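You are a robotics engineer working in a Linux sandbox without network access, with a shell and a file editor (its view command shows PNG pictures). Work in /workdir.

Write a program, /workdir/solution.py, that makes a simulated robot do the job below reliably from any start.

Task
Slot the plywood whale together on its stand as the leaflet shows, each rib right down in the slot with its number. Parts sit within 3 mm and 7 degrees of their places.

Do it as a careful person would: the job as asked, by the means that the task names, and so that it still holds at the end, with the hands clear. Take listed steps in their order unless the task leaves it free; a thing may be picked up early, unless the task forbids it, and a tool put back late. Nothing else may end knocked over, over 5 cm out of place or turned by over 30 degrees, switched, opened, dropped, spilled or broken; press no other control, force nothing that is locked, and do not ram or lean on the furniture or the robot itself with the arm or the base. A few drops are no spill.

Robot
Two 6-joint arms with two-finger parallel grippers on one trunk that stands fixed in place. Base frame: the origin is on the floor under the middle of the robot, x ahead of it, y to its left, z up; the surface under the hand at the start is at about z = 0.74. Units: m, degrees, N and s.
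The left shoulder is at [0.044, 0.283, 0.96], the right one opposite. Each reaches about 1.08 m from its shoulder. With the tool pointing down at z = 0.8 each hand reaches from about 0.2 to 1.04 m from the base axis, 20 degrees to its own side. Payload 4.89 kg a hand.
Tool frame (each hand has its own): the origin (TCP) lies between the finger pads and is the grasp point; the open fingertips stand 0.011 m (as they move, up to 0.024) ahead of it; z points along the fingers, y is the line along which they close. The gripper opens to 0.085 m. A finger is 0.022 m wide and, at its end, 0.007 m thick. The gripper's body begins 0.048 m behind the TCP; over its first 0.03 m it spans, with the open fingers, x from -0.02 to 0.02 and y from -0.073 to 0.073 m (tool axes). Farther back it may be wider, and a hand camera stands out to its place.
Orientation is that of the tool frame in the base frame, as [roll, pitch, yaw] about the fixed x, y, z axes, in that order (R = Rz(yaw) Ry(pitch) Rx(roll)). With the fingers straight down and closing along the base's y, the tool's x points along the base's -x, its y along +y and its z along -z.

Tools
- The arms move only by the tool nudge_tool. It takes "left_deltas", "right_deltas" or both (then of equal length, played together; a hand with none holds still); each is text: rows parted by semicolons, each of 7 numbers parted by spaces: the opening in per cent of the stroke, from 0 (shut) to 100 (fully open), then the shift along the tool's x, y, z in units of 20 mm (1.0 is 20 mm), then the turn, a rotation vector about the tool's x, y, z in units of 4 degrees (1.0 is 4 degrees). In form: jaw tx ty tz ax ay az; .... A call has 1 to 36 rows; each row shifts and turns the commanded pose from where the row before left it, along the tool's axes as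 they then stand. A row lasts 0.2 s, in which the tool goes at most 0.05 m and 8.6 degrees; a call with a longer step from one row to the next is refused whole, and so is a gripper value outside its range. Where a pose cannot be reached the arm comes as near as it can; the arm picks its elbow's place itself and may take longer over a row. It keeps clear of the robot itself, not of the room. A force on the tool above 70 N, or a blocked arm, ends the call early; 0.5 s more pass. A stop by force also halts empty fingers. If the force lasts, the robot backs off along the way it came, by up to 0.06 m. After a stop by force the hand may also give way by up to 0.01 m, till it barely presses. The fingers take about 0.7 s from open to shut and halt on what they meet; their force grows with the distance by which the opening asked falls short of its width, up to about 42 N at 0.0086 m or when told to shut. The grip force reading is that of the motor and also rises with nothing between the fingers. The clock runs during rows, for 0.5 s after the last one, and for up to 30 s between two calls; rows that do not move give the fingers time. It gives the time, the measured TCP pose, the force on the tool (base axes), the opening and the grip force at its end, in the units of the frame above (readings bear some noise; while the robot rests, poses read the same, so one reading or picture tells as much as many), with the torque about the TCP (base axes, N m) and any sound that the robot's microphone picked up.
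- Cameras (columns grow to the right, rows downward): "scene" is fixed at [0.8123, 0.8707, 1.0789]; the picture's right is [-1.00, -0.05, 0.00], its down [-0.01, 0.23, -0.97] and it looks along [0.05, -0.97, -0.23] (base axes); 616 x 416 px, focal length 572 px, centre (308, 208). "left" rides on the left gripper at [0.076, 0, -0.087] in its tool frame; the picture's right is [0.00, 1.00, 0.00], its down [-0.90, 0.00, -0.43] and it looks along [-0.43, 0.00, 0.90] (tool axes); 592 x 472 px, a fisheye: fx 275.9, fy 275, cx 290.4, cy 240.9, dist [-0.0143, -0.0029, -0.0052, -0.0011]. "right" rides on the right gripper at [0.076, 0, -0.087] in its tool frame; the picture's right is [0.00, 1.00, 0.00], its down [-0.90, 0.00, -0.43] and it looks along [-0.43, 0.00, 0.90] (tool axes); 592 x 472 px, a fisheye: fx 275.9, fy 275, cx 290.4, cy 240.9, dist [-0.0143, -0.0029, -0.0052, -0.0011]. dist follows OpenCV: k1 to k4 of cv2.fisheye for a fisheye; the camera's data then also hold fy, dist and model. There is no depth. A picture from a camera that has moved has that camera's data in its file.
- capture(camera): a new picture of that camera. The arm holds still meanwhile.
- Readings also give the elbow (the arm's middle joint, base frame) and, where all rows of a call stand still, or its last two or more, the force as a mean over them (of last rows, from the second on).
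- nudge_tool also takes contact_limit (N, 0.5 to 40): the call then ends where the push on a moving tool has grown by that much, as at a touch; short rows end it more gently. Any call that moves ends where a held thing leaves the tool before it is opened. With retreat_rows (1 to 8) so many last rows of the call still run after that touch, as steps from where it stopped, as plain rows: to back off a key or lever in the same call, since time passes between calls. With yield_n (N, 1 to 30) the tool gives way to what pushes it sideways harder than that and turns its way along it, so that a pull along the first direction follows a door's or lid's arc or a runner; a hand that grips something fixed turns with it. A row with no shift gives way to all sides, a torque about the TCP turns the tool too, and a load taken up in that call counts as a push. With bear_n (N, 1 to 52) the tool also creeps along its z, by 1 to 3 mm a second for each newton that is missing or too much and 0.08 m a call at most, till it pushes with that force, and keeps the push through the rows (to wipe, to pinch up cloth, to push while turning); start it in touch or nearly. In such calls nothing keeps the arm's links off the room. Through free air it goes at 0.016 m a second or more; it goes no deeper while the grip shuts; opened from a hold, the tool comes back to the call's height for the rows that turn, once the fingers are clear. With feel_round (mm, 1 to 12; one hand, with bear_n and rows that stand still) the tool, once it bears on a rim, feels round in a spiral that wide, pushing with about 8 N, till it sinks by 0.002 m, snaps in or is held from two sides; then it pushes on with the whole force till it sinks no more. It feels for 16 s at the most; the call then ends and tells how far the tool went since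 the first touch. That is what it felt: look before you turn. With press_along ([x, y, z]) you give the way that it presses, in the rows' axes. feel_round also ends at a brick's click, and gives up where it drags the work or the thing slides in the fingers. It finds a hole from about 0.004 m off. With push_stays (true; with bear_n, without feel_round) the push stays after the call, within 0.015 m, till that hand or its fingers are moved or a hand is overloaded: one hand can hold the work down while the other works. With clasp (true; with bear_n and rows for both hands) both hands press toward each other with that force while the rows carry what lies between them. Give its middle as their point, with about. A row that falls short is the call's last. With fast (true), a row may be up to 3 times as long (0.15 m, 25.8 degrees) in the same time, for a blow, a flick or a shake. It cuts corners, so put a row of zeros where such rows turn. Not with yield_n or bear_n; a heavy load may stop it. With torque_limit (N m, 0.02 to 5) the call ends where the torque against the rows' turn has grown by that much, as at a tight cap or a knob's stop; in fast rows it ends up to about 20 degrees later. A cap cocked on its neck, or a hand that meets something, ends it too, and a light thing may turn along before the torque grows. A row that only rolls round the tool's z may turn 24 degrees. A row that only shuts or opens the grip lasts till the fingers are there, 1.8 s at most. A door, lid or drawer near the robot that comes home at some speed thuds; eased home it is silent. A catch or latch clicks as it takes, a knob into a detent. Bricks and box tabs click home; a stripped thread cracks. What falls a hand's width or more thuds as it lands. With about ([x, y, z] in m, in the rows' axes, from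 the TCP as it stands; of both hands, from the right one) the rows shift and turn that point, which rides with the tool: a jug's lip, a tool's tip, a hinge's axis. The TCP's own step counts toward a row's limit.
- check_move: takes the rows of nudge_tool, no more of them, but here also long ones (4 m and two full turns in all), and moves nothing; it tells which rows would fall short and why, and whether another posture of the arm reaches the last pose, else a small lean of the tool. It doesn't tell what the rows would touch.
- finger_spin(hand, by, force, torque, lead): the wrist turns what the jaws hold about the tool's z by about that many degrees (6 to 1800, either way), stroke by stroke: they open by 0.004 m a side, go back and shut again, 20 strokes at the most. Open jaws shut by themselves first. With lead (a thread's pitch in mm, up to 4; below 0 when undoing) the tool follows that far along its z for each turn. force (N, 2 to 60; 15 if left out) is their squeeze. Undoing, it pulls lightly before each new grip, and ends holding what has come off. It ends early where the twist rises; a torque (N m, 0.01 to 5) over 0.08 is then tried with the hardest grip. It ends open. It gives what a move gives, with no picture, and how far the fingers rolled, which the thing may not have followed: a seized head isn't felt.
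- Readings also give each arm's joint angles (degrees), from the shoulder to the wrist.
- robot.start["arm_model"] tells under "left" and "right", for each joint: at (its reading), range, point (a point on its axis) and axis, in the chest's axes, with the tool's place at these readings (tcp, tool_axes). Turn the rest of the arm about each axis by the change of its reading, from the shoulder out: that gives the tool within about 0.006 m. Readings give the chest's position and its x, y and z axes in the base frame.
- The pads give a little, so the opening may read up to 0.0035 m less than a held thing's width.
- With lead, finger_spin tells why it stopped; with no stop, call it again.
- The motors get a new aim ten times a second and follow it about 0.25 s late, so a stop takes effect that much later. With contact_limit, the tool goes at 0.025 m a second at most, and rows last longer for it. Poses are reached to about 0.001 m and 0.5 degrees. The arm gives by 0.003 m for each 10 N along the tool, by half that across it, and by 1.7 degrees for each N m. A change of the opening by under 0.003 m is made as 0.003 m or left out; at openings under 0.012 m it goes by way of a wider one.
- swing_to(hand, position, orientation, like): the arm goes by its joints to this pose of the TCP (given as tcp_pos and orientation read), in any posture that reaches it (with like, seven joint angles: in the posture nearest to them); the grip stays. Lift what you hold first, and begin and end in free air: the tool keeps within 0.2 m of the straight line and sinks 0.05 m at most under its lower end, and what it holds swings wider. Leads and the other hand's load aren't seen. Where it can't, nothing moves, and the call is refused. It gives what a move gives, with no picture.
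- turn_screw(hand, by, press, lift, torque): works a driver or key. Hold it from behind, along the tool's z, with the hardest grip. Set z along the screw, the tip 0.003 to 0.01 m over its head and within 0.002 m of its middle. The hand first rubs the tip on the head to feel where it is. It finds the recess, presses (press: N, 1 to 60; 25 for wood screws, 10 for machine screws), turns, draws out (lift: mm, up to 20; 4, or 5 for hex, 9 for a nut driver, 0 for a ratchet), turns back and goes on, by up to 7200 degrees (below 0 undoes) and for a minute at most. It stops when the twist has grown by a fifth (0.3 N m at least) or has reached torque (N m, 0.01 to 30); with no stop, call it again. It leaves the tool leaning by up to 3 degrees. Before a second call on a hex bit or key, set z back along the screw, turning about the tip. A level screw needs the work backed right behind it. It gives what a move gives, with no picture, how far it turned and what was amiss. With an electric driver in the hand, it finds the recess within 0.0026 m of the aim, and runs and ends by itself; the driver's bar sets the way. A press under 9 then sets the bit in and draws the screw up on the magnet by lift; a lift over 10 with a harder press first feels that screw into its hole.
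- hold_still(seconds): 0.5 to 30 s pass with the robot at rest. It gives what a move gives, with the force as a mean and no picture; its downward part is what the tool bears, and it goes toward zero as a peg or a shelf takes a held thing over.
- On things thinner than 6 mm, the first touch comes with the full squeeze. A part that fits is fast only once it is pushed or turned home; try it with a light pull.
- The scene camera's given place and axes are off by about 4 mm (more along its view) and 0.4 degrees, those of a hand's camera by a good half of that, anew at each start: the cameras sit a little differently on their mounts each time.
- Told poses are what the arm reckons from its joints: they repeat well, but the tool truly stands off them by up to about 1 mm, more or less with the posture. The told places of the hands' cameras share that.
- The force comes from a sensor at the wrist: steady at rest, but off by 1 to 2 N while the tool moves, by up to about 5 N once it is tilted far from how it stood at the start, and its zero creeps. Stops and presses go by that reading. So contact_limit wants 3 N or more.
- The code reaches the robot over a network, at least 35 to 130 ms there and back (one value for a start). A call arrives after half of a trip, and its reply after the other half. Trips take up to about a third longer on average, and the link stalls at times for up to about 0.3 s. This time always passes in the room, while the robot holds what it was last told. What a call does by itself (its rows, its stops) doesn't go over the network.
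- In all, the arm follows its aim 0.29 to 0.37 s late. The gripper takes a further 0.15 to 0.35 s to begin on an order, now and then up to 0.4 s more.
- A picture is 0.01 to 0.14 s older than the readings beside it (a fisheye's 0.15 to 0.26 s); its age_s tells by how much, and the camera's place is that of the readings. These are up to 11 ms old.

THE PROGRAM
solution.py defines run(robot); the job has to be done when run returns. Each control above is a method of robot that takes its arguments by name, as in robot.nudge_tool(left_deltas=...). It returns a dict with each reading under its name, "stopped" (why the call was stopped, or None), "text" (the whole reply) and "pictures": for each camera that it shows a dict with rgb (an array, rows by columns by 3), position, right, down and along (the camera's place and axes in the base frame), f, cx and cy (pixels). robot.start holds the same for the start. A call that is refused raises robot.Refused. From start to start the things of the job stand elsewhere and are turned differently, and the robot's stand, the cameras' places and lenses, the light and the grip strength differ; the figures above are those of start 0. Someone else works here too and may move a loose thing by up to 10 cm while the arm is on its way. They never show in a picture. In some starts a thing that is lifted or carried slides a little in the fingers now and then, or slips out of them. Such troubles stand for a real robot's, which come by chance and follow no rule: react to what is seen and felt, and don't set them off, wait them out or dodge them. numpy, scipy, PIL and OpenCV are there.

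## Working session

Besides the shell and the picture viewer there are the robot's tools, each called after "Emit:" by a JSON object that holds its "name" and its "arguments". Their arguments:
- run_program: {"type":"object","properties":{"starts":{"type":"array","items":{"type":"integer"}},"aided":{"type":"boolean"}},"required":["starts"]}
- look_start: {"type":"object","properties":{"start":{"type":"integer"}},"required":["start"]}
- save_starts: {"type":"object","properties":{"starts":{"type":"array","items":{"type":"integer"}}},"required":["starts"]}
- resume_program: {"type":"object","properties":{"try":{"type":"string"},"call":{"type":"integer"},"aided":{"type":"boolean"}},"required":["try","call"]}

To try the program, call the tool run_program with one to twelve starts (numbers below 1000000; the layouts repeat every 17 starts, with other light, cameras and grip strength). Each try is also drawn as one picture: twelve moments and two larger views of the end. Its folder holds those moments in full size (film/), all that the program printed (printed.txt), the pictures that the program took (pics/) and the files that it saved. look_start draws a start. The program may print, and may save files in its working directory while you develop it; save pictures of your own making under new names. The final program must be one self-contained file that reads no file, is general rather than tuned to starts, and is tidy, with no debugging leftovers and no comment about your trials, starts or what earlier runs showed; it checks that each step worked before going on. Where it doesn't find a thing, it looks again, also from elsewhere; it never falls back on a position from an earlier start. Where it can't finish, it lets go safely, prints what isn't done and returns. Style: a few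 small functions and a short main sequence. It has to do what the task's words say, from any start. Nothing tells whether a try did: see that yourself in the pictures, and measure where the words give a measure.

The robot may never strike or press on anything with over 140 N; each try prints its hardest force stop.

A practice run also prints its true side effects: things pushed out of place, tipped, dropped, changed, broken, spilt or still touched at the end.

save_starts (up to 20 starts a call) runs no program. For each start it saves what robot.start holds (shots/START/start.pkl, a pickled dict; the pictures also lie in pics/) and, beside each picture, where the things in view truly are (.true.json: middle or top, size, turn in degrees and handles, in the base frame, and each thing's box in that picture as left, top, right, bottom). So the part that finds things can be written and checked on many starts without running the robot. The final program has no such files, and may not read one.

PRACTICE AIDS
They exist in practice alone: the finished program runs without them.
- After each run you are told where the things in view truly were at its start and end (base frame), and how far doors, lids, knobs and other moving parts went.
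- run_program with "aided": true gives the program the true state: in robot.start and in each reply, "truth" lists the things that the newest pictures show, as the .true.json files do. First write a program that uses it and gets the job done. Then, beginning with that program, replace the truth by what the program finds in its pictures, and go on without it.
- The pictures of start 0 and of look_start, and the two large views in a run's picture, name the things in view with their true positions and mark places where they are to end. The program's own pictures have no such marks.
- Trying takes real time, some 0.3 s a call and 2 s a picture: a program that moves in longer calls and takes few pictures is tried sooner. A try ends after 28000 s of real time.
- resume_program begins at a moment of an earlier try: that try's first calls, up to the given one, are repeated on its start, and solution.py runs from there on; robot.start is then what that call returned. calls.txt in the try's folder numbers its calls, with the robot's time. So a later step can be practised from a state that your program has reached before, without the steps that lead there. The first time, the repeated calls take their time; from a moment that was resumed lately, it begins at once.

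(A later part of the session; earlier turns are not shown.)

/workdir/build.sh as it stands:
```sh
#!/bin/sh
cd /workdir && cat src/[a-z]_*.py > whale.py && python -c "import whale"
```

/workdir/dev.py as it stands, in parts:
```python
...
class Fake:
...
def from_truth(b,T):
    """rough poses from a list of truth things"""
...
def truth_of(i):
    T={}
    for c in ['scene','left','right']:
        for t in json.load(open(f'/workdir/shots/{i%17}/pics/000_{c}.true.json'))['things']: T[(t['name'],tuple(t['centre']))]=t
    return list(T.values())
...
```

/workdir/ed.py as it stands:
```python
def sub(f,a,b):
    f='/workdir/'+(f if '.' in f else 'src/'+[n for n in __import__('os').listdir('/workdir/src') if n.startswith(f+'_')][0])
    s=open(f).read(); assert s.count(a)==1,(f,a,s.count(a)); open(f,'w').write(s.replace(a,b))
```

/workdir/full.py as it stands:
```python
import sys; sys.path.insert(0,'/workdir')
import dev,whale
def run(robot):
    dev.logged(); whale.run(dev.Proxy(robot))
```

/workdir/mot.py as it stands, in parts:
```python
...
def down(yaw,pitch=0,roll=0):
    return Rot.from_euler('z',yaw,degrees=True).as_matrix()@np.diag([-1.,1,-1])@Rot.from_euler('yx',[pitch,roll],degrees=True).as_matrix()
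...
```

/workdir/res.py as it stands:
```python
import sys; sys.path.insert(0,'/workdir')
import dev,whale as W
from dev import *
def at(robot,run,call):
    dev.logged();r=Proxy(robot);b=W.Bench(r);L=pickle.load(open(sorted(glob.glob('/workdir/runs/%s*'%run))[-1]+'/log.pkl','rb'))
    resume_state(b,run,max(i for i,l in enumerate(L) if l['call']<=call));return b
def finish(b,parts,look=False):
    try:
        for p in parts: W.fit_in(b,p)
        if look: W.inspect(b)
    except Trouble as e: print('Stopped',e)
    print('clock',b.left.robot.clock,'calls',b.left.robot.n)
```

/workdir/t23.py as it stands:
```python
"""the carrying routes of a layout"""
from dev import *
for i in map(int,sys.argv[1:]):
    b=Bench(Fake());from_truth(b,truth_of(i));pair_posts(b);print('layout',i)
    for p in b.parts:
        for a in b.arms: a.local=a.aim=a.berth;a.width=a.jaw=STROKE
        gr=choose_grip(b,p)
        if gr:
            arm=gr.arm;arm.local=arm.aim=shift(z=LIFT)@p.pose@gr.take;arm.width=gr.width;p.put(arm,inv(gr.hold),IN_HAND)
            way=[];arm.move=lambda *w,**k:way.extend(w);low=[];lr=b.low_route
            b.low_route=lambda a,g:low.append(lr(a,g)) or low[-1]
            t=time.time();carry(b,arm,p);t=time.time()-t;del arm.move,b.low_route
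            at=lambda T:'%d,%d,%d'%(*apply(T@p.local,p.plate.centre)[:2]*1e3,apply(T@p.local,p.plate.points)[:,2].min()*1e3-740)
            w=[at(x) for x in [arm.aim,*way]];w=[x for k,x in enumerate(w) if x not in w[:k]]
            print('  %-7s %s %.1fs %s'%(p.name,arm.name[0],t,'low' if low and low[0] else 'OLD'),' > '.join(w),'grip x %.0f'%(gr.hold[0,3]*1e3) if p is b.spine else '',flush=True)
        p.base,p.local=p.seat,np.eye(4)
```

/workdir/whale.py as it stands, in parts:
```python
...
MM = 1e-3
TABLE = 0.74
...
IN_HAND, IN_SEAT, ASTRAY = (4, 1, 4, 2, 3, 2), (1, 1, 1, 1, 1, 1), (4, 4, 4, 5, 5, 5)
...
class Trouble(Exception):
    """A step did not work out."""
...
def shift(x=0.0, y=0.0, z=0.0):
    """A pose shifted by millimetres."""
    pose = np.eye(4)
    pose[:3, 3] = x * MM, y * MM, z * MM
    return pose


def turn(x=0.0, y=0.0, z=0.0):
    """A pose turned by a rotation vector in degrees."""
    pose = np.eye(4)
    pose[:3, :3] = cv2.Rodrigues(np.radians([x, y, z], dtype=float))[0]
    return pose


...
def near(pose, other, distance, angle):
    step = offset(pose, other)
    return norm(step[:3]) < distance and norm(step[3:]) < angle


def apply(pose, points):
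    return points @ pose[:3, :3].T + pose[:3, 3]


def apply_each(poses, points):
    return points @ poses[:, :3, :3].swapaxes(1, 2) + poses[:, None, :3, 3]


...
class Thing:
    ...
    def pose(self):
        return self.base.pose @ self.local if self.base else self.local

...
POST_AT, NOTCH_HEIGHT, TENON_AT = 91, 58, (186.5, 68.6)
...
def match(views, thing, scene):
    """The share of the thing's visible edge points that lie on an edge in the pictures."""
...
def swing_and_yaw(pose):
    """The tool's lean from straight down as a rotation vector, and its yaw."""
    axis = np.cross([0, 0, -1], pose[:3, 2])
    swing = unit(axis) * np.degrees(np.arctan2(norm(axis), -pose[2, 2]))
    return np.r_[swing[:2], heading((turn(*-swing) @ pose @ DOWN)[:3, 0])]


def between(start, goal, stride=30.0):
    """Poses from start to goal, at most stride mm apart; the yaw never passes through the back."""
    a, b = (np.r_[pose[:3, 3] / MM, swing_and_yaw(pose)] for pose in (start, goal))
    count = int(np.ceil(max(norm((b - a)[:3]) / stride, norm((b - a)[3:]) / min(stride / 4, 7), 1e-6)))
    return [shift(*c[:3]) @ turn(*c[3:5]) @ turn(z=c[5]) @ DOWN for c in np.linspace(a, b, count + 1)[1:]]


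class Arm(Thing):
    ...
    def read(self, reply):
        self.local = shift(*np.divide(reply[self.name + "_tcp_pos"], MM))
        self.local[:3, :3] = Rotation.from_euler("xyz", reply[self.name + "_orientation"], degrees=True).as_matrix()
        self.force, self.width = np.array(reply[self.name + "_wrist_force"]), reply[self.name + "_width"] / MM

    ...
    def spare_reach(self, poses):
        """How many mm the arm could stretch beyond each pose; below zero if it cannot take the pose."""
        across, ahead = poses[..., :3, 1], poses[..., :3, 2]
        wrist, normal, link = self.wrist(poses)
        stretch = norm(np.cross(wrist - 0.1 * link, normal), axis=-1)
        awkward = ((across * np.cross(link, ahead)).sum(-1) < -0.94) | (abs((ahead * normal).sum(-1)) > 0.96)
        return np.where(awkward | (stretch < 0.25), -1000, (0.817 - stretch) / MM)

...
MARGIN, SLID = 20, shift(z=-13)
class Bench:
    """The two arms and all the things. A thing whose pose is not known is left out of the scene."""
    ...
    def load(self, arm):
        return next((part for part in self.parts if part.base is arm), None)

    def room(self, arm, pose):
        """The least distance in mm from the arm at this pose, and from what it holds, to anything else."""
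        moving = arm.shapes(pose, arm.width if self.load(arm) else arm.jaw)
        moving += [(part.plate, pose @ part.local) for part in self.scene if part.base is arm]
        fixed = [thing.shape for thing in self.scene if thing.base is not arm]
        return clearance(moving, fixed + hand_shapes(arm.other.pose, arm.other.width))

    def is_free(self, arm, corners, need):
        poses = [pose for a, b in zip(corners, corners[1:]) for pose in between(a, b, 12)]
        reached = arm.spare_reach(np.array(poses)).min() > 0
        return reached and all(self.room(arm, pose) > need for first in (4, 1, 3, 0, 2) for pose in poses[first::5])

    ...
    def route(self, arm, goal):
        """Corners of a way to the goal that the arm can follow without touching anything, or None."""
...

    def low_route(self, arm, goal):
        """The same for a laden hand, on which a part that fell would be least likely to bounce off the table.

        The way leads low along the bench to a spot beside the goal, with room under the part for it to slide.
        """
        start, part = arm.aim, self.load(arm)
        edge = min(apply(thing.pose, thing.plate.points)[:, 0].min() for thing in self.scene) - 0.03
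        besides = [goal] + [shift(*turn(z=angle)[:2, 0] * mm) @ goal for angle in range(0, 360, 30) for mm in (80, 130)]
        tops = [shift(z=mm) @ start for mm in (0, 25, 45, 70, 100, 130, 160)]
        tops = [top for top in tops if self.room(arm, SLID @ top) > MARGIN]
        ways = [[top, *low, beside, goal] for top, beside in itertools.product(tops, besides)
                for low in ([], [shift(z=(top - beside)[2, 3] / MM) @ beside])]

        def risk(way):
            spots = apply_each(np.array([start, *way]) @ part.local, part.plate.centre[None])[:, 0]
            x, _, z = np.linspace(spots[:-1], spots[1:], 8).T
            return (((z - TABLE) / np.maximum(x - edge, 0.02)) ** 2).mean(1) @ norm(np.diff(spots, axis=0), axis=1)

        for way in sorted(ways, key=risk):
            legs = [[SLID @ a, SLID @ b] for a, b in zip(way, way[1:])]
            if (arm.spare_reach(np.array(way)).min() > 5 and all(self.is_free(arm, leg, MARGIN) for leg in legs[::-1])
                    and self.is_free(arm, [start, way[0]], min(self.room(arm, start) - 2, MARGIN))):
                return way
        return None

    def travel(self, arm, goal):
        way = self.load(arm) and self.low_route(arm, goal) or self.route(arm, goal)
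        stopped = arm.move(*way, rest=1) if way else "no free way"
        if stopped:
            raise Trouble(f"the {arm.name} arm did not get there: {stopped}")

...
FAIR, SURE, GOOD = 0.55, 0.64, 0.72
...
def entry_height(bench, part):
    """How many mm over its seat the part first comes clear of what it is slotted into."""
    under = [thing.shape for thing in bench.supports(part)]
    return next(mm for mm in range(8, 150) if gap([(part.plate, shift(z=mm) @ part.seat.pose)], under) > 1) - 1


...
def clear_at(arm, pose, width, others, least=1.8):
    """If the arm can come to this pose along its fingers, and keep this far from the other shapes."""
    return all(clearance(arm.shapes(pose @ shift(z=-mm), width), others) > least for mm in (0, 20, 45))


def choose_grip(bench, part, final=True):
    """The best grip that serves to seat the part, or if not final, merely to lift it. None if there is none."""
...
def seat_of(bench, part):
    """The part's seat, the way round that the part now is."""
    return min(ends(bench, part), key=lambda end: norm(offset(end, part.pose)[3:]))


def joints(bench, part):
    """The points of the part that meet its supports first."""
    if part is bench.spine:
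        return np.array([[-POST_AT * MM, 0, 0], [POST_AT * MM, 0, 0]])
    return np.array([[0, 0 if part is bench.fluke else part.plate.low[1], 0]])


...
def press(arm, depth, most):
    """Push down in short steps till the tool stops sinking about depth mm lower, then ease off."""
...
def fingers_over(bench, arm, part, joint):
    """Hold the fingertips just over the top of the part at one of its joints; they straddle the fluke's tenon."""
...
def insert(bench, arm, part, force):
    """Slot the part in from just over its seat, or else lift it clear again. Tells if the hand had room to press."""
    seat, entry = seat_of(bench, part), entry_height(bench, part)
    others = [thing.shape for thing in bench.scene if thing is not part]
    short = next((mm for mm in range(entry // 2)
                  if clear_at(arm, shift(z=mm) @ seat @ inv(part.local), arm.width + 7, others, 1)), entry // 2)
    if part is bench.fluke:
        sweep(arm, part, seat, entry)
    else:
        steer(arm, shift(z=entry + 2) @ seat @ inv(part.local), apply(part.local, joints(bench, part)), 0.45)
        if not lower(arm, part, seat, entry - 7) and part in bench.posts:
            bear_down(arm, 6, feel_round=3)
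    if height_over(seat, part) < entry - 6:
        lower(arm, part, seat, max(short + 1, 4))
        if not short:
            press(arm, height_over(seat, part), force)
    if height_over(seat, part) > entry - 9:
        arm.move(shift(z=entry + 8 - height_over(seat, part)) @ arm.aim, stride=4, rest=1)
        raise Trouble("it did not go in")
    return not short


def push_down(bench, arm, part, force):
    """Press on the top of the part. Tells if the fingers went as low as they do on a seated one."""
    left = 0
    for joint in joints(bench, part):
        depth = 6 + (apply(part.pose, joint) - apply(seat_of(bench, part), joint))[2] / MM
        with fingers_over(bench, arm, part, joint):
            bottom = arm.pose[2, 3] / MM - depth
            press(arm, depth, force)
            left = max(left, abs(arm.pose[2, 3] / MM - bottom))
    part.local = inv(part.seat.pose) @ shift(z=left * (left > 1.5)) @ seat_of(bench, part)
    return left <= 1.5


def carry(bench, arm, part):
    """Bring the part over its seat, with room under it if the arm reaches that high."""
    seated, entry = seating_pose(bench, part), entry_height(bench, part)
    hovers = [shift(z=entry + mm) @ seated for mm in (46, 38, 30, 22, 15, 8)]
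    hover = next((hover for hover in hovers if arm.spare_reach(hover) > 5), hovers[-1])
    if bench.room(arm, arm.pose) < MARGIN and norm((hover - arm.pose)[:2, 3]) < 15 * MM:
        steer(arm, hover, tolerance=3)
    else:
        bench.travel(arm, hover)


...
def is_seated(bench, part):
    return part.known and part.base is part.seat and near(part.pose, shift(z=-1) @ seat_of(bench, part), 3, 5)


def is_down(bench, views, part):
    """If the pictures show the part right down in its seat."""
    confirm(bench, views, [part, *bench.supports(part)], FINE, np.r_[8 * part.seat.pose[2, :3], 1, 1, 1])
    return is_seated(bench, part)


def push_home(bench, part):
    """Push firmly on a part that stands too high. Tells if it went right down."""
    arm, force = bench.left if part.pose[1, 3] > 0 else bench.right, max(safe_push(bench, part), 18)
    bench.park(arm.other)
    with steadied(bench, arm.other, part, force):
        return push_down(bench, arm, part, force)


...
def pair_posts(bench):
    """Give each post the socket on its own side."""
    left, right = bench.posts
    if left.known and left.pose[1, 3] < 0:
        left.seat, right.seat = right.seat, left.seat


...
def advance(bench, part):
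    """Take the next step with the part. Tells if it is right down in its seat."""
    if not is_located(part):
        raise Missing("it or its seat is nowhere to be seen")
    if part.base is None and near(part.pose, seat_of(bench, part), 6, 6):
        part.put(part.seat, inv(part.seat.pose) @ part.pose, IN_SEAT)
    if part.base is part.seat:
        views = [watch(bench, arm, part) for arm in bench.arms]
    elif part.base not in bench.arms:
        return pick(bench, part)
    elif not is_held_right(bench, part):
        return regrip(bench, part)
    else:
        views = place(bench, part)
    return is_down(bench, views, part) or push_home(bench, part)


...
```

```bash
cd /workdir; cat > /tmp/e.py <<'EOF'
import sys; sys.path.insert(0,'/workdir')
from ed import sub
s=open('/workdir/src/d_bench.py').read()
a=s.index('    def low_route');b=s.index('    def travel')
s=s[:a]+'''    def low_route(self, arm, goal):
        """The same for a laden hand: the way on which a part that fell would be least likely to leave the table.

        It leads low along the bench to a spot beside the goal, with room under the part for it to slide.
        """
        start, part, need = arm.aim, self.load(arm), min(self.room(arm, arm.aim) - 2, MARGIN)
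        edge = min(apply(thing.pose, thing.plate.points)[:, 0].min() for thing in self.scene) - 0.03

        def is_roomy(*corners):
            return (arm.spare_reach(np.array(corners)).min() > 5
                    and self.is_free(arm, [SLID @ corner for corner in corners], MARGIN))

        def risk(way):
            spots = apply_each(np.array([start, *way]) @ part.local, part.plate.centre[None])[:, 0]
            x, _, z = np.linspace(spots[:-1], spots[1:], 8).T
            return (((z - TABLE) / np.maximum(x - edge, 0.02)) ** 2).mean(1) @ norm(np.diff(spots, axis=0), axis=1)

        tops = [shift(x * mm, y * mm, mm) @ start for mm in (0, 25, 50, 80, 120, 160)
                for x, y in ((0, 0), (0.5, 0), (-0.5, 0), (0, 0.5), (0, -0.5))[:1 if mm < 50 else 5]]
        tops = [top for top in tops if is_roomy(top, top) and self.is_free(arm, [start, top], need)]
        besides = [shift(*turn(z=angle)[:2, 0] * mm) @ goal for angle in range(0, 360, 30) for mm in (80, 130)]
        besides = [beside for beside in [goal, *besides] if is_roomy(beside, goal)]
        ways = [[top, *low, beside, goal] for top, beside in itertools.product(tops, besides)
                for low in ([], [shift(z=(top - beside)[2, 3] / MM) @ beside])]
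        return next((way for way in sorted(ways, key=risk) if is_roomy(*way[:-1])), None)

'''+s[b:]
open('/workdir/src/d_bench.py','w').write(s)
sub('g','''    """Slot the part in from just over its seat, or else lift it clear again. Tells if the hand had room to press."""
    seat, entry = seat_of(bench, part), entry_height(bench, part)
    others = [thing.shape for thing in bench.scene if thing is not part]
    short = next((mm for mm in range(entry // 2)
                  if clear_at(arm, shift(z=mm) @ seat @ inv(part.local), arm.width + 7, others, 1)), entry // 2)
''','''    """Slot the part in from just over its seat, or else lift it clear again. Tells if it was pressed down too.

    The hand does not press where it lacks the room, nor from beyond a post, which would lever the spine up.
    """
    seat, entry = seat_of(bench, part), entry_height(bench, part)
    others = [thing.shape for thing in bench.scene if thing is not part]
    short = next((mm for mm in range(entry // 2)
                  if clear_at(arm, shift(z=mm) @ seat @ inv(part.local), arm.width + 7, others, 1)), entry // 2)
    presses = not short and abs(inv(part.local)[0, 3]) < POST_AT * MM
''')
sub('g','''        if not short:
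            press(''','''        if presses:
            press(''')
sub('g','    return not short\n','    return presses\n')
s=open('/workdir/src/g_job.py').read()
a=s.index('def push_down');b=s.index('def carry')
s=s[:a]+'''def push_down(bench, arm, part, force):
    """Press on the top of the part. Tells if the fingers went as low as they do on a seated one."""
    seat, points = seat_of(bench, part), joints(bench, part)
    heights, left = (apply(part.pose, points) - apply(seat, points))[:, 2] / MM, 0
    for k in np.argsort(-heights):
        with fingers_over(bench, arm, part, points[k]):
            bottom = arm.pose[2, 3] / MM - 6 - heights[k]
            press(arm, 6 + heights[k], force)
            left = max(left, abs(arm.pose[2, 3] / MM - bottom))
    part.local = inv(part.seat.pose) @ (seat if left < 1.5 else shift(z=left - heights.max()) @ part.pose)
    return left < 1.5


'''+s[b:]
open('/workdir/src/g_job.py','w').write(s)
sub('g','''    """Push firmly on a part that stands too high. Tells if it went right down."""
''','''    """Push firmly on a part that stands too high. Tells if it went right down; if not, it counts as astray."""
''')
sub('g','''        return push_down(bench, arm, part, force)
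''','''        part.play = IN_SEAT if push_down(bench, arm, part, force) else ASTRAY
    return part.play is IN_SEAT
''')
sub('g','''    return is_down(bench, views, part) or push_home(bench, part)
''','''    return is_down(bench, views, part) or (pick if part.play is ASTRAY else push_home)(bench, part)
''')
EOF
python /tmp/e.py && ./build.sh && awk 'length>120' whale.py; (timeout 570 python t23.py 0 9 > o1.txt 2>&1 & timeout 570 python t23.py 2 11 > o2.txt 2>&1; wait); cat o1.txt o2.txt
```

```text
layout 0
  post 1  l 1.2s low 735,323,30 > 775,323,110 > 864,97,110 > 864,97,70 > 824,27,70 
  post 2  r 1.3s low 675,-323,30 > 675,-323,55 > 731,-153,55 > 731,-153,70 > 811,-153,70 
  spine   l 0.8s low 973,1,30 > 973,1,80 > 816,-79,134 grip x -11
  rib 1   l 1.2s low 877,269,30 > 877,244,80 > 894,80,185 > 825,40,185 
  rib 2   r 1.3s low 842,-369,30 > 867,-369,80 > 935,-50,80 > 935,-50,180 > 823,14,180 
  rib 3   r 2.3s low 745,-294,30 > 745,-254,110 > 781,-80,175 > 821,-11,175 
  rib 4   l 1.8s low 783,187,30 > 863,187,190 > 899,-37,169 > 819,-37,169 
  rib 5   r 0.9s OLD 814,-266,30 > 676,-289,163 > 817,-63,163 
  rib 6   l 1.3s low 854,163,30 > 879,163,80 > 928,-24,158 > 816,-89,158 
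  rib 7   r 1.4s low 772,-395,30 > 797,-395,80 > 926,-180,156 > 814,-115,156 
  rib 8   l 3.0s low 804,290,30 > 884,290,190 > 772,-72,190 > 772,-72,155 > 812,-141,155 
  rib 9   r 1.6s low 698,-411,30 > 723,-411,80 > 741,-207,80 > 741,-207,156 > 810,-167,156 
  rib 10  l 1.7s low 720,252,30 > 745,252,80 > 739,-153,80 > 739,-153,159 > 808,-193,159 
  spout   l 1.1s low 706,185,30 > 706,185,55 > 892,180,55 > 892,180,183 > 827,68,183 
  fluke   r 1.0s low 963,-313,38 > 963,-288,88 > 884,-257,211 > 804,-257,211 
layout 9
  post 1  l 1.4s low 693,377,30 > 733,377,110 > 840,157,110 > 840,157,70 > 728,92,70 
  post 2  r 1.1s low 719,-236,30 > 719,-236,55 > 787,-160,55 > 787,-160,70 > 787,-80,70 
  spine   l 0.9s low 966,9,30 > 941,9,80 > 763,-9,134 grip x -12
  rib 1   l 1.4s low 839,332,30 > 839,307,80 > 793,143,185 > 724,103,185 
  rib 2   r 1.6s low 862,-335,30 > 902,-335,110 > 862,79,110 > 862,79,180 > 732,79,180 
  rib 3   r 1.6s low 795,-233,30 > 875,-233,190 > 853,-10,175 > 741,54,175 
  rib 4   l 1.6s low 751,243,30 > 776,243,80 > 818,70,169 > 749,30,169 
  rib 5   r 1.5s low 870,-227,30 > 910,-227,110 > 870,-59,163 > 758,5,163 
  rib 6   l 1.6s low 824,225,30 > 849,225,80 > 879,45,80 > 879,45,158 > 766,-19,158 
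  rib 7   r 1.8s low 787,-336,30 > 847,-336,150 > 887,-108,150 > 887,-108,156 > 775,-43,156 
  rib 8   l 1.2s low 765,348,30 > 790,348,80 > 848,44,80 > 848,44,155 > 783,-68,155 
  rib 9   r 1.4s low 713,-326,30 > 738,-326,80 > 752,-162,80 > 752,-162,156 > 792,-92,156 
  rib 10  l 1.1s low 683,305,30 > 723,305,110 > 865,-4,159 > 800,-117,159 
  spout   l 1.2s low 674,238,30 > 699,238,80 > 784,170,80 > 784,170,183 > 715,130,183 
layout 2
  post 1  l 1.5s low 788,374,30 > 828,374,110 > 810,68,70 
  post 2  r 1.1s low 724,-268,30 > 724,-268,55 > 776,-150,55 > 776,-150,70 > 845,-110,70 
  spine   l 1.1s low 1008,-35,29 > 983,-35,79 > 831,-37,134 grip x -147
  rib 1   l 1.1s low 938,351,30 > 938,311,110 > 888,80,110 > 888,80,185 > 808,80,185 
  rib 2   r 1.2s low 881,-343,30 > 906,-343,80 > 925,-9,180 > 813,55,180 
  rib 3   r 2.1s low 798,-252,30 > 798,-192,150 > 883,-83,175 > 818,29,175 
  rib 4   l 1.2s low 863,251,30 > 888,251,80 > 935,69,80 > 935,69,169 > 823,4,169 
  rib 5   r 1.1s low 871,-236,30 > 931,-236,150 > 897,-61,163 > 828,-21,163 
  rib 6   l 1.3s low 938,243,30 > 938,243,55 > 902,-7,158 > 833,-47,158 
  rib 7   r 1.9s low 807,-356,30 > 807,-356,55 > 798,-141,156 > 838,-72,156 
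  rib 8   l 0.8s OLD 863,356,30 > 863,356,187 > 793,-64,187 > 842,-98,147 
  rib 9   r 1.1s low 731,-358,30 > 756,-358,80 > 778,-163,80 > 778,-163,156 > 847,-123,156 
  rib 10  l 1.0s OLD 788,300,30 > 728,308,161 > 740,-65,161 > 852,-149,121 
  spout   l 1.2s low 788,234,30 > 813,234,80 > 872,148,80 > 872,148,183 > 802,108,183 
layout 11
  post 1  l 1.9s low 699,370,30 > 759,370,150 > 845,189,150 > 845,189,70 > 733,124,70 
  post 2  r 1.1s low 680,-203,30 > 680,-203,55 > 746,-119,55 > 746,-119,70 > 786,-50,70 
  spine   l 1.1s low 939,106,30 > 939,81,80 > 764,21,134 grip x -15
  rib 1   l 1.2s low 850,360,30 > 850,335,80 > 809,136,184 > 729,136,184 
  rib 2   r 1.4s low 829,-295,30 > 869,-295,110 > 867,111,180 > 737,111,180 
  rib 3   r 1.9s low 756,-195,30 > 756,-135,150 > 857,21,175 > 744,86,175 
  rib 4   l 1.5s low 785,254,30 > 810,254,80 > 821,101,169 > 752,61,169 
  rib 5   r 1.1s low 831,-187,30 > 891,-187,150 > 872,-28,163 > 760,36,163 
  rib 6   l 1.7s low 860,253,30 > 860,253,55 > 837,51,158 > 767,11,158 
  rib 7   r 2.3s low 754,-300,30 > 834,-300,190 > 887,-78,156 > 775,-13,156 
  rib 8   l 1.1s low 775,358,30 > 800,358,80 > 847,74,80 > 847,74,155 > 782,-38,155 
  rib 9   r 1.1s low 679,-294,30 > 704,-294,80 > 750,-132,80 > 750,-132,156 > 790,-62,156 
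  rib 10  l 1.3s low 705,296,30 > 765,296,150 > 863,24,150 > 863,24,159 > 798,-87,159 
  spout   l 1.1s low 711,230,30 > 711,255,80 > 851,162,80 > 851,162,183 > 721,162,183 
```

```bash
cd /workdir; cat > solution.py <<'EOF'
import sys; sys.path.insert(0,'/workdir')
import res
def run(robot):
    b=res.at(robot,'050_start128',122);res.finish(b,[b.spine,b.ribs[0]])
EOF
```

```text
(no output)
```

Emit:
{"name": "resume_program", "arguments": {"try": "runs/050_start128", "call": 122, "aided": true}}

```text
start 128: the program ran to its end; ended at 591 s after 164 calls; force stops 0; side effects: none; picture: runs/051_start128/film.png
truly, at the start (base frame, m): whale stand middle [0.758, 0.006, 0.752], turned -71.0 degrees; forked post middle [0.694, 0.377, 0.788], turned -8.0 degrees; forked post middle [0.72, -0.237, 0.788], turned -4.0 degrees; whale spine middle [0.966, 0.01, 0.798], turned -87.0 degrees; whale rib middle [0.839, 0.333, 0.793], turned -8.0 degrees; whale rib middle [0.863, -0.336, 0.791], turned -4.0 degrees; whale rib middle [0.795, -0.233, 0.788], turned -4.0 degrees; whale rib middle [0.751, 0.244, 0.785], turned -8.0 degrees; whale rib middle [0.871, -0.228, 0.782], turned -4.0 degrees; whale rib middle [0.824, 0.226, 0.778], turned -8.0 degrees; whale rib middle [0.788, -0.337, 0.775], turned -4.0 degrees; whale rib middle [0.766, 0.348, 0.771], turned -8.0 degrees; whale rib middle [0.714, -0.327, 0.768], turned -4.0 degrees; whale rib middle [0.684, 0.305, 0.764], turned -8.0 degrees; water spout middle [0.674, 0.239, 0.779], turned -8.0 degrees; tail fluke middle [0.984, -0.318, 0.757], turned 1.0 degrees
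truly, at the end (base frame, m): whale stand middle [0.758, 0.006, 0.752], turned -71.0 degrees; forked post middle [0.729, 0.093, 0.793], turned -71.0 degrees; forked post middle [0.788, -0.08, 0.792], turned -71.0 degrees; whale spine middle [0.763, -0.005, 0.854], turned -71.0 degrees; whale rib middle [0.725, 0.108, 0.884], turned 106.0 degrees; whale rib middle [0.863, -0.336, 0.791], turned -4.0 degrees; whale rib middle [0.795, -0.233, 0.788], turned -4.0 degrees; whale rib middle [0.751, 0.244, 0.785], turned -8.0 degrees; whale rib middle [0.871, -0.228, 0.782], turned -4.0 degrees; whale rib middle [0.824, 0.226, 0.778], turned -8.0 degrees; whale rib middle [0.788, -0.337, 0.775], turned -4.0 degrees; whale rib middle [0.766, 0.348, 0.771], turned -8.0 degrees; whale rib middle [0.714, -0.327, 0.768], turned -4.0 degrees; whale rib middle [0.684, 0.305, 0.764], turned -8.0 degrees; water spout middle [0.674, 0.239, 0.779], turned -8.0 degrees; tail fluke middle [0.984, -0.318, 0.757], turned 1.0 degrees
rib 1: the left arm did not get there: no free way
rib 1: the left arm did not get there: no free way
rib 1: the left arm did not get there: no free way
rib 1: the left arm did not get there: no free way
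rib 1: the left arm did not get there: no free way
rib 1: the left arm did not get there: no free way
rib 1: the left arm did not get there: no free way
rib 1: the left arm did not get there: no free way
rib 1: the left arm did not get there: no free way
rib 1: the left arm did not get there: no free way
rib 1: the left arm did not get there: no free way
rib 1: the left arm did not get there: no free way
rib 1: the left arm did not get there: no free way
rib 1: the left arm did not get there: no free way
rib 1: the left arm did not get there: no free way
rib 1: the left arm did not get there: no free way
Stopped the rib 1 could not be fitted
clock 591.0 calls 164
```

```bash
cd /workdir; cp whale.py solution.py; cut -c1-190 runs/051*/dev.txt | head -50
```

```text
spine #0 t=253 22:05:24
  confirm #4 [0, 1] spine 0.57/0.49 post 1 0.78/0.93 post 2 0.69/0.83 moved -0.9 2.0 -0.5 1.0 -0.1 1.1  SEAT -3.0 -1.1 -0.3 0.8 -0.2 1.1
rib 1 #4 t=259 22:05:30
  confirm #7 [2] rib 1 0.90 moved 0.0 -0.1 -0.1 -0.0 0.0 0.1  
  grip  left swing [ 20.  -3. -98.] at [24. 32. -0.] lean 0 spare 134 width 6 closing -173
  confirm #9 [2, 3] rib 1 0.90/0.98 moved 0.0 -0.0 -0.0 -0.0 -0.0 -0.1  
  picked #12 left F 0.6 0.5 -0.2 w 6.1
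  confirm #16 [4, 5] rib 1 0.89/0.93 spine 0.76/0.77 moved 0.2 -0.5 -0.6 0.6 -0.2 0.3  
  confirm #19 [6, 7] rib 1 0.88/0.99 spine 0.88/0.82 moved -0.2 -0.2 0.6 0.2 0.2 0.0  
    lower #22 -1.0 93.6 3.6 0.3 0.1 -0.3 -> -1.1 84.9 3.3 F -0.5 -0.7 0.5 True
    lower #24 -1.1 84.9 3.3 0.3 0.1 -0.3 -> -0.6 45.2 2.4 F -0.7 -0.1 0.8 False
    press #29 45.1:6 45.0:10 44.7:15 43.6:17 44.4:1 side 2
  placed #33  stand [758.9   4.8 751.8] yaw -70.92 zro
  SLIPPED -0.8 1.4 1.3 -0.5 -2.8 1.8
  confirm #33 [8, 9] rib 1 0.83/0.54 spine 0.86/0.86 moved -0.9 1.5 2.8 -0.7 -3.1 1.8  SEAT -0.8 45.7 5.1 -0.5 -2.9 1.9
    BEAR 20 #37 went 1.8 -0.1 -6.4 F -1.3 -1.1 20.2 swing -0.1 -0.4 18.8
    press #50 49.2:0 46.5:1 44.2:0 41.7:0 38.7:1 38.2:4 37.9:7 37.8:13 37.7:17 38.0:22 38.2:3 side 2
  PUSH_HOME #52 False
  SLIPPED 0.2 4.3 -1.6 -5.9 -0.9 -0.8
  confirm #56 [10, 11] rib 1 0.72/0.92 spine 0.73/0.86 moved 0.4 7.0 -2.1 -4.4 0.3 -1.6  SEAT -0.1 45.0 2.7 -4.9 -2.6 0.5
  confirm #59 [12] rib 1 0.86 moved 0.3 -0.6 -0.3 -0.1 -0.4 -0.6  SEAT 0.1 44.4 2.4 -5.0 -2.9 -0.2
  grip  left swing [ -13.   18. -166.] at [24. 32. -0.] lean 0 spare 91 width 6 closing 70
  picked #59 TROUBLE the left arm did not get there: no free way
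  RECOVER #59 the left arm did not get there: no free way
  confirm #63 [13, 14] rib 1 0.73/0.91 spine 0.75/0.85 moved -0.2 0.6 0.1 -0.3 0.1 0.6  SEAT -0.1 45.0 2.5 -5.3 -2.8 0.4
  confirm #66 [15] rib 1 0.84 moved 0.3 -0.6 -0.1 0.3 -0.1 -0.4  SEAT 0.2 44.4 2.4 -5.0 -2.9 -0.0
  grip  left swing [ -13.   18. -165.] at [24. 32. -0.] lean 0 spare 92 width 6 closing 70
  picked #66 TROUBLE the left arm did not get there: no free way
  RECOVER #66 the left arm did not get there: no free way
  confirm #70 [16, 17] rib 1 0.75/0.95 spine 0.74/0.84 moved -0.3 0.6 -0.0 -0.3 0.0 0.5  SEAT -0.1 45.1 2.4 -5.3 -2.9 0.5
  confirm #73 [18] rib 1 0.87 moved 0.2 -0.1 -0.1 0.2 0.0 -0.4  SEAT 0.1 45.0 2.3 -5.1 -2.9 0.1
  grip  left swing [ -13.   18. -165.] at [24. 32. -0.] lean 0 spare 94 width 6 closing 70
  picked #73 TROUBLE the left arm did not get there: no free way
  RECOVER #73 the left arm did not get there: no free way
  confirm #77 [19, 20] rib 1 0.72/0.94 spine 0.75/0.87 moved -0.3 0.1 0.2 -0.1 0.2 0.5  SEAT -0.2 45.1 2.5 -5.2 -2.7 0.6
  confirm #80 [21] rib 1 0.84 moved 0.4 -0.8 -0.0 0.2 -0.2 -0.8  SEAT 0.2 44.4 2.5 -5.1 -2.9 -0.2
  grip  left swing [ -13.   18. -165.] at [24. 32. -0.] lean 0 spare 91 width 6 closing 70
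  picked #80 TROUBLE the left arm did not get there: no free way
  RECOVER #80 the left arm did not get there: no free way
  confirm #84 [22, 23] rib 1 0.72/0.95 spine 0.77/0.85 moved -0.4 0.7 0.1 -0.1 0.1 0.8  SEAT -0.2 45.0 2.6 -5.1 -2.8 0.6
  confirm #87 [24] rib 1 0.86 moved 0.3 -0.5 -0.2 0.0 -0.2 -0.5  SEAT 0.1 44.5 2.4 -5.1 -3.0 0.1
  grip  left swing [ -13.   18. -166.] at [24. 32. -0.] lean 0 spare 92 width 6 closing 70
  picked #87 TROUBLE the left arm did not get there: no free way
  RECOVER #87 the left arm did not get there: no free way
  confirm #91 [25, 26] rib 1 0.74/0.91 spine 0.73/0.86 moved -0.3 0.6 -0.0 -0.2 0.1 0.3  SEAT -0.2 45.1 2.3 -5.2 -2.9 0.4
  confirm #94 [27] rib 1 0.85 moved 0.4 -0.5 -0.1 0.1 -0.1 -0.6  SEAT 0.3 44.6 2.2 -5.1 -2.9 -0.2
  grip  left swing [ -13.   18. -166.] at [24. 32. -0.] lean 0 spare 91 width 6 closing 70
  picked #94 TROUBLE the left arm did not get there: no free way
  RECOVER #94 the left arm did not get there: no free way
  confirm #98 [28, 29] rib 1 0.71/0.91 spine 0.75/0.86 moved -0.4 0.5 0.3 -0.1 0.2 0.7  SEAT -0.2 45.1 2.5 -5.2 -2.8 0.5
```

```bash
cd /workdir; cat > /tmp/e.py <<'EOF'
import sys; sys.path.insert(0,'/workdir')
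from ed import sub
sub('g','''def is_seated(bench, part):
    return part.known and part.base is part.seat and near(part.pose, shift(z=-1) @ seat_of(bench, part), 3, 5)
''','''def is_seated(bench, part):
    return (part.known and part.base is part.seat and joint_heights(bench, part).max() < 2
            and near(part.pose, shift(z=-1) @ seat_of(bench, part), 3, 5))
''')
sub('g','''    return is_seated(bench, part)


def push_home''','''    return is_seated(bench, part) and match(views, part, bench.scene) > SURE


def push_home''')
sub('g','''def safe_push(''','''def joint_heights(bench, part):
    points = joints(bench, part)
    return (apply(part.pose, points) - apply(seat_of(bench, part), points))[:, 2] / MM


def safe_push(''')
sub('g','''    seat, points = seat_of(bench, part), joints(bench, part)
    heights, left = (apply(part.pose, points) - apply(seat, points))[:, 2] / MM, 0
''','''    seat, heights, left = seat_of(bench, part), joint_heights(bench, part), 0
''')
sub('g','fingers_over(bench, arm, part, points[k])','fingers_over(bench, arm, part, joints(bench, part)[k])')
sub('a','''        self.last_seen, self.searched = None, []
''','''        self.last_seen, self.searched, self.tried = None, [], []
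''')
sub('f','''        if (all(clear_at(arm, taken, width, others + giver) for width in openings)
''','''        if (sum(near(part.pose @ grip.take, pose, 8, 20) for pose in part.tried) < 2
                and all(clear_at(arm, taken, width, others + giver) for width in openings)
                and arm.spare_reach(np.array(between(arm.berth, taken))).min() > -100
''')
sub('f','''    """The best grip that serves to seat the part, or if not final, merely to lift it. None if there is none."""
''','''    """The best grip that serves to seat the part, or if not final, merely to lift it. None if there is none.

    A grip that has failed twice is passed over.
    """
''')
sub('g','''        raise Trouble("there is no grip within reach")
    arm, hold, take, width = grip
''','''        part.tried.clear()
        raise Trouble("there is no grip within reach")
    arm, hold, take, width = grip
    part.tried.append(part.pose @ take)
''')
sub('g','''    part.home = part.home or copy.copy(part)
''','''    part.home, part.tried = part.home or copy.copy(part), []
''')
EOF
python /tmp/e.py && ./build.sh && awk 'length>120' whale.py; cat > solution.py <<'EOF'
import sys; sys.path.insert(0,'/workdir')
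import res
def run(robot):
    b=res.at(robot,'050_start128',122);res.finish(b,[b.spine,b.ribs[0]])
EOF
```

```text
(no output)
```

Emit:
{"name": "resume_program", "arguments": {"try": "runs/050_start128", "call": 122, "aided": true}}

```text
start 128: the program ran to its end; ended at 403 s after 84 calls; force stops 0; side effects: none; picture: runs/052_start128/film.png
truly, at the start (base frame, m): whale stand middle [0.758, 0.006, 0.752], turned -71.0 degrees; forked post middle [0.694, 0.377, 0.788], turned -8.0 degrees; forked post middle [0.72, -0.237, 0.788], turned -4.0 degrees; whale spine middle [0.966, 0.01, 0.798], turned -87.0 degrees; whale rib middle [0.839, 0.333, 0.793], turned -8.0 degrees; whale rib middle [0.863, -0.336, 0.791], turned -4.0 degrees; whale rib middle [0.795, -0.233, 0.788], turned -4.0 degrees; whale rib middle [0.751, 0.244, 0.785], turned -8.0 degrees; whale rib middle [0.871, -0.228, 0.782], turned -4.0 degrees; whale rib middle [0.824, 0.226, 0.778], turned -8.0 degrees; whale rib middle [0.788, -0.337, 0.775], turned -4.0 degrees; whale rib middle [0.766, 0.348, 0.771], turned -8.0 degrees; whale rib middle [0.714, -0.327, 0.768], turned -4.0 degrees; whale rib middle [0.684, 0.305, 0.764], turned -8.0 degrees; water spout middle [0.674, 0.239, 0.779], turned -8.0 degrees; tail fluke middle [0.984, -0.318, 0.757], turned 1.0 degrees
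truly, at the end (base frame, m): whale stand middle [0.758, 0.006, 0.752], turned -71.0 degrees; forked post middle [0.729, 0.092, 0.792], turned -71.0 degrees; forked post middle [0.788, -0.08, 0.792], turned -71.0 degrees; whale spine middle [0.763, -0.009, 0.849], turned -71.0 degrees; whale rib middle [0.724, 0.105, 0.839], turned -71.0 degrees; whale rib middle [0.863, -0.336, 0.791], turned -4.0 degrees; whale rib middle [0.795, -0.233, 0.788], turned -4.0 degrees; whale rib middle [0.751, 0.244, 0.785], turned -8.0 degrees; whale rib middle [0.871, -0.228, 0.782], turned -4.0 degrees; whale rib middle [0.824, 0.226, 0.778], turned -8.0 degrees; whale rib middle [0.788, -0.337, 0.775], turned -4.0 degrees; whale rib middle [0.766, 0.348, 0.771], turned -8.0 degrees; whale rib middle [0.713, -0.327, 0.768], turned -4.0 degrees; whale rib middle [0.684, 0.305, 0.764], turned -8.0 degrees; water spout middle [0.674, 0.239, 0.779], turned -8.0 degrees; tail fluke middle [0.984, -0.318, 0.757], turned 1.0 degrees
clock 402.6 calls 84
```

```bash
cd /workdir; cp whale.py solution.py; cut -c1-190 runs/052*/dev.txt | head -50
```

```text
spine #0 t=253 22:10:34
  confirm #4 [0, 1] spine 0.56/0.47 post 1 0.77/0.92 post 2 0.65/0.81 moved -0.9 1.8 -0.5 0.8 -0.1 1.0  SEAT -3.0 -1.2 -0.4 0.6 -0.2 1.1
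    press #15 6.5:7 6.4:12 6.2:15 6.1:18 6.0:23 6.0:27 5.9:32 6.4:6 side 4
    press #21 1.2:1 -2.0:0 -2.0:0 side 1
  PUSH_HOME #22 False
  confirm #26 [2, 3] spine 0.83/0.85 post 1 0.76/0.76 post 2 0.92/0.75 moved 0.4 0.1 0.3 -1.3 -0.1 1.3  SEAT -2.6 4.7 -0.0 -0.7 -0.3 2.4
  confirm #29 [4] spine 0.83 moved -0.2 -0.5 0.5 0.3 0.1 0.2  SEAT -2.8 4.2 0.5 -0.4 -0.1 2.6
  grip  left swing [  7.   3. 108.] at [-10.  36.  -0.] lean 0 spare 86 width 6 closing 80
  confirm #31 [4, 5] spine 0.84/0.88 moved 0.1 -0.0 -0.0 -0.2 0.0 -0.2  SEAT -2.8 4.2 0.5 -0.6 -0.1 2.4
  picked #35 left F -0.3 0.0 -0.5 w 6.1
  confirm #39 [6, 7] spine 0.81/0.85 post 1 0.90/0.77 post 2 0.77/0.83 moved -0.6 0.1 -0.5 0.0 0.4 0.1  
  confirm #42 [8, 9] spine 0.84/0.89 post 1 0.93/0.70 post 2 0.83/0.78 moved -0.1 0.1 0.2 -0.2 -0.1 0.0  
    lower #46 0.3 38.2 0.2 -0.1 0.1 -0.1 -> 0.3 28.7 0.1 F 0.7 0.7 0.1 True
    lower #47 0.3 28.7 0.1 -0.1 0.1 -0.1 -> 0.7 3.6 0.1 F -0.1 0.6 0.8 True
    press #52 1.0:1 0.7:6 0.3:10 0.2:14 0.2:2 side 5
  placed #56  stand [758.1   6.2 751.8] yaw -71.19 zro
  confirm #56 [10, 11] spine 0.77/0.87 post 1 0.93/0.79 post 2 0.81/0.63 moved -0.9 0.1 0.7 -0.5 -0.0 -0.1  SEAT -0.1 0.3 0.4 -0.7 0.1 -0.2
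rib 1 #56 t=344 22:11:47
  confirm #59 [12] rib 1 0.90 moved -0.0 -0.1 -0.1 -0.1 0.0 0.0  
  grip  left swing [20. -3. 81.] at [24. 32. -0.] lean 0 spare 135 width 6 closing 70
  confirm #61 [12, 13] rib 1 0.90/0.88 moved 0.0 -0.0 0.1 -0.0 0.0 0.1  
  picked #65 left F 0.2 0.3 0.0 w 6.1
  confirm #69 [14, 15] rib 1 0.90/0.76 spine 0.91/0.81 moved -1.5 -0.5 -0.9 0.4 0.2 0.4  
  confirm #72 [16, 17] rib 1 0.87/0.75 spine 0.89/0.84 moved 0.7 -0.1 -0.4 0.0 -0.3 -0.2  
    lower #74 0.6 89.6 0.5 0.2 0.1 0.0 -> 0.7 81.0 0.5 F 1.6 0.0 0.3 True
    lower #76 0.7 81.0 0.5 0.2 0.1 0.0 -> 1.1 1.9 0.0 F 0.5 -0.5 0.4 True
    press #80 -0.2:-1 -0.5:4 -0.7:9 -0.3:1 side 2
  placed #84  stand [758.3   5.6 751.8] yaw -71.19 zro
  confirm #84 [18, 19] rib 1 0.95/0.94 spine 0.89/0.86 moved 0.6 0.0 0.3 0.1 0.1 0.0  SEAT 0.2 -0.2 0.0 0.1 0.2 -0.0
```

```bash
cd /workdir; cat t2.py; cat > t24.py <<'EOF'
"""grips refused by the wrist-path test although a route exists"""
from dev import *
for i in map(int,sys.argv[1:]):
    b=Bench(Fake());from_truth(b,truth_of(i));pair_posts(b);out=[]
    for a in b.arms: a.local=a.aim=a.berth
    for p in b.parts:
        if p.name in('post 1','spine','rib 1','rib 2','fluke'):
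            bt=W.between;W.between=lambda a,c,*k:[c]
            g=choose_grip(b,p) or choose_grip(b,p,False);W.between=bt
            if g:
                T=p.pose@g.take;s=g.arm.spare_reach(np.array(between(g.arm.berth,T)))
                if s.min()<0: out.append('%s %s min %.0f route %s'%(p.name,swing_and_yaw(T).round(),s.min(),bool(b.route(g.arm,T@shift(z=-60)))))
            else: out.append(p.name+' none')
        p.base,p.local=p.seat,np.eye(4)
    print(i,out,flush=True)
EOF
(timeout 570 python t24.py 0 1 2 3 4 5 6 7 8 > o1.txt 2>&1 & timeout 570 python t24.py 9 10 11 12 13 14 15 16 > o2.txt 2>&1; wait); cat o1.txt o2.txt
```

```text
from dev import *
import ang
for i in map(int,sys.argv[1:]):
    b=Bench(Fake());from_truth(b,truth_of(i));t=time.time();ang.setup(b);out=[]
    for p in b.parts:
        if os.environ.get('ONLY') and p.name not in os.environ['ONLY'].split(','): p.base,p.local=p.seat,np.eye(4);continue
        out.append(ang.do(b,p))
    print('%2d'%i,' '.join(out),round(time.time()-t),flush=True)
0 []
1 []
2 []
3 []
4 []
5 []
6 []
7 []
8 []
9 []
10 []
11 []
12 []
13 []
14 []
15 []
16 []
```

```bash
cd /workdir; mkdir -p old/c9b; cp -r src whale.py old/c9b/; cp full.py solution.py
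```

```text
(no output)
```

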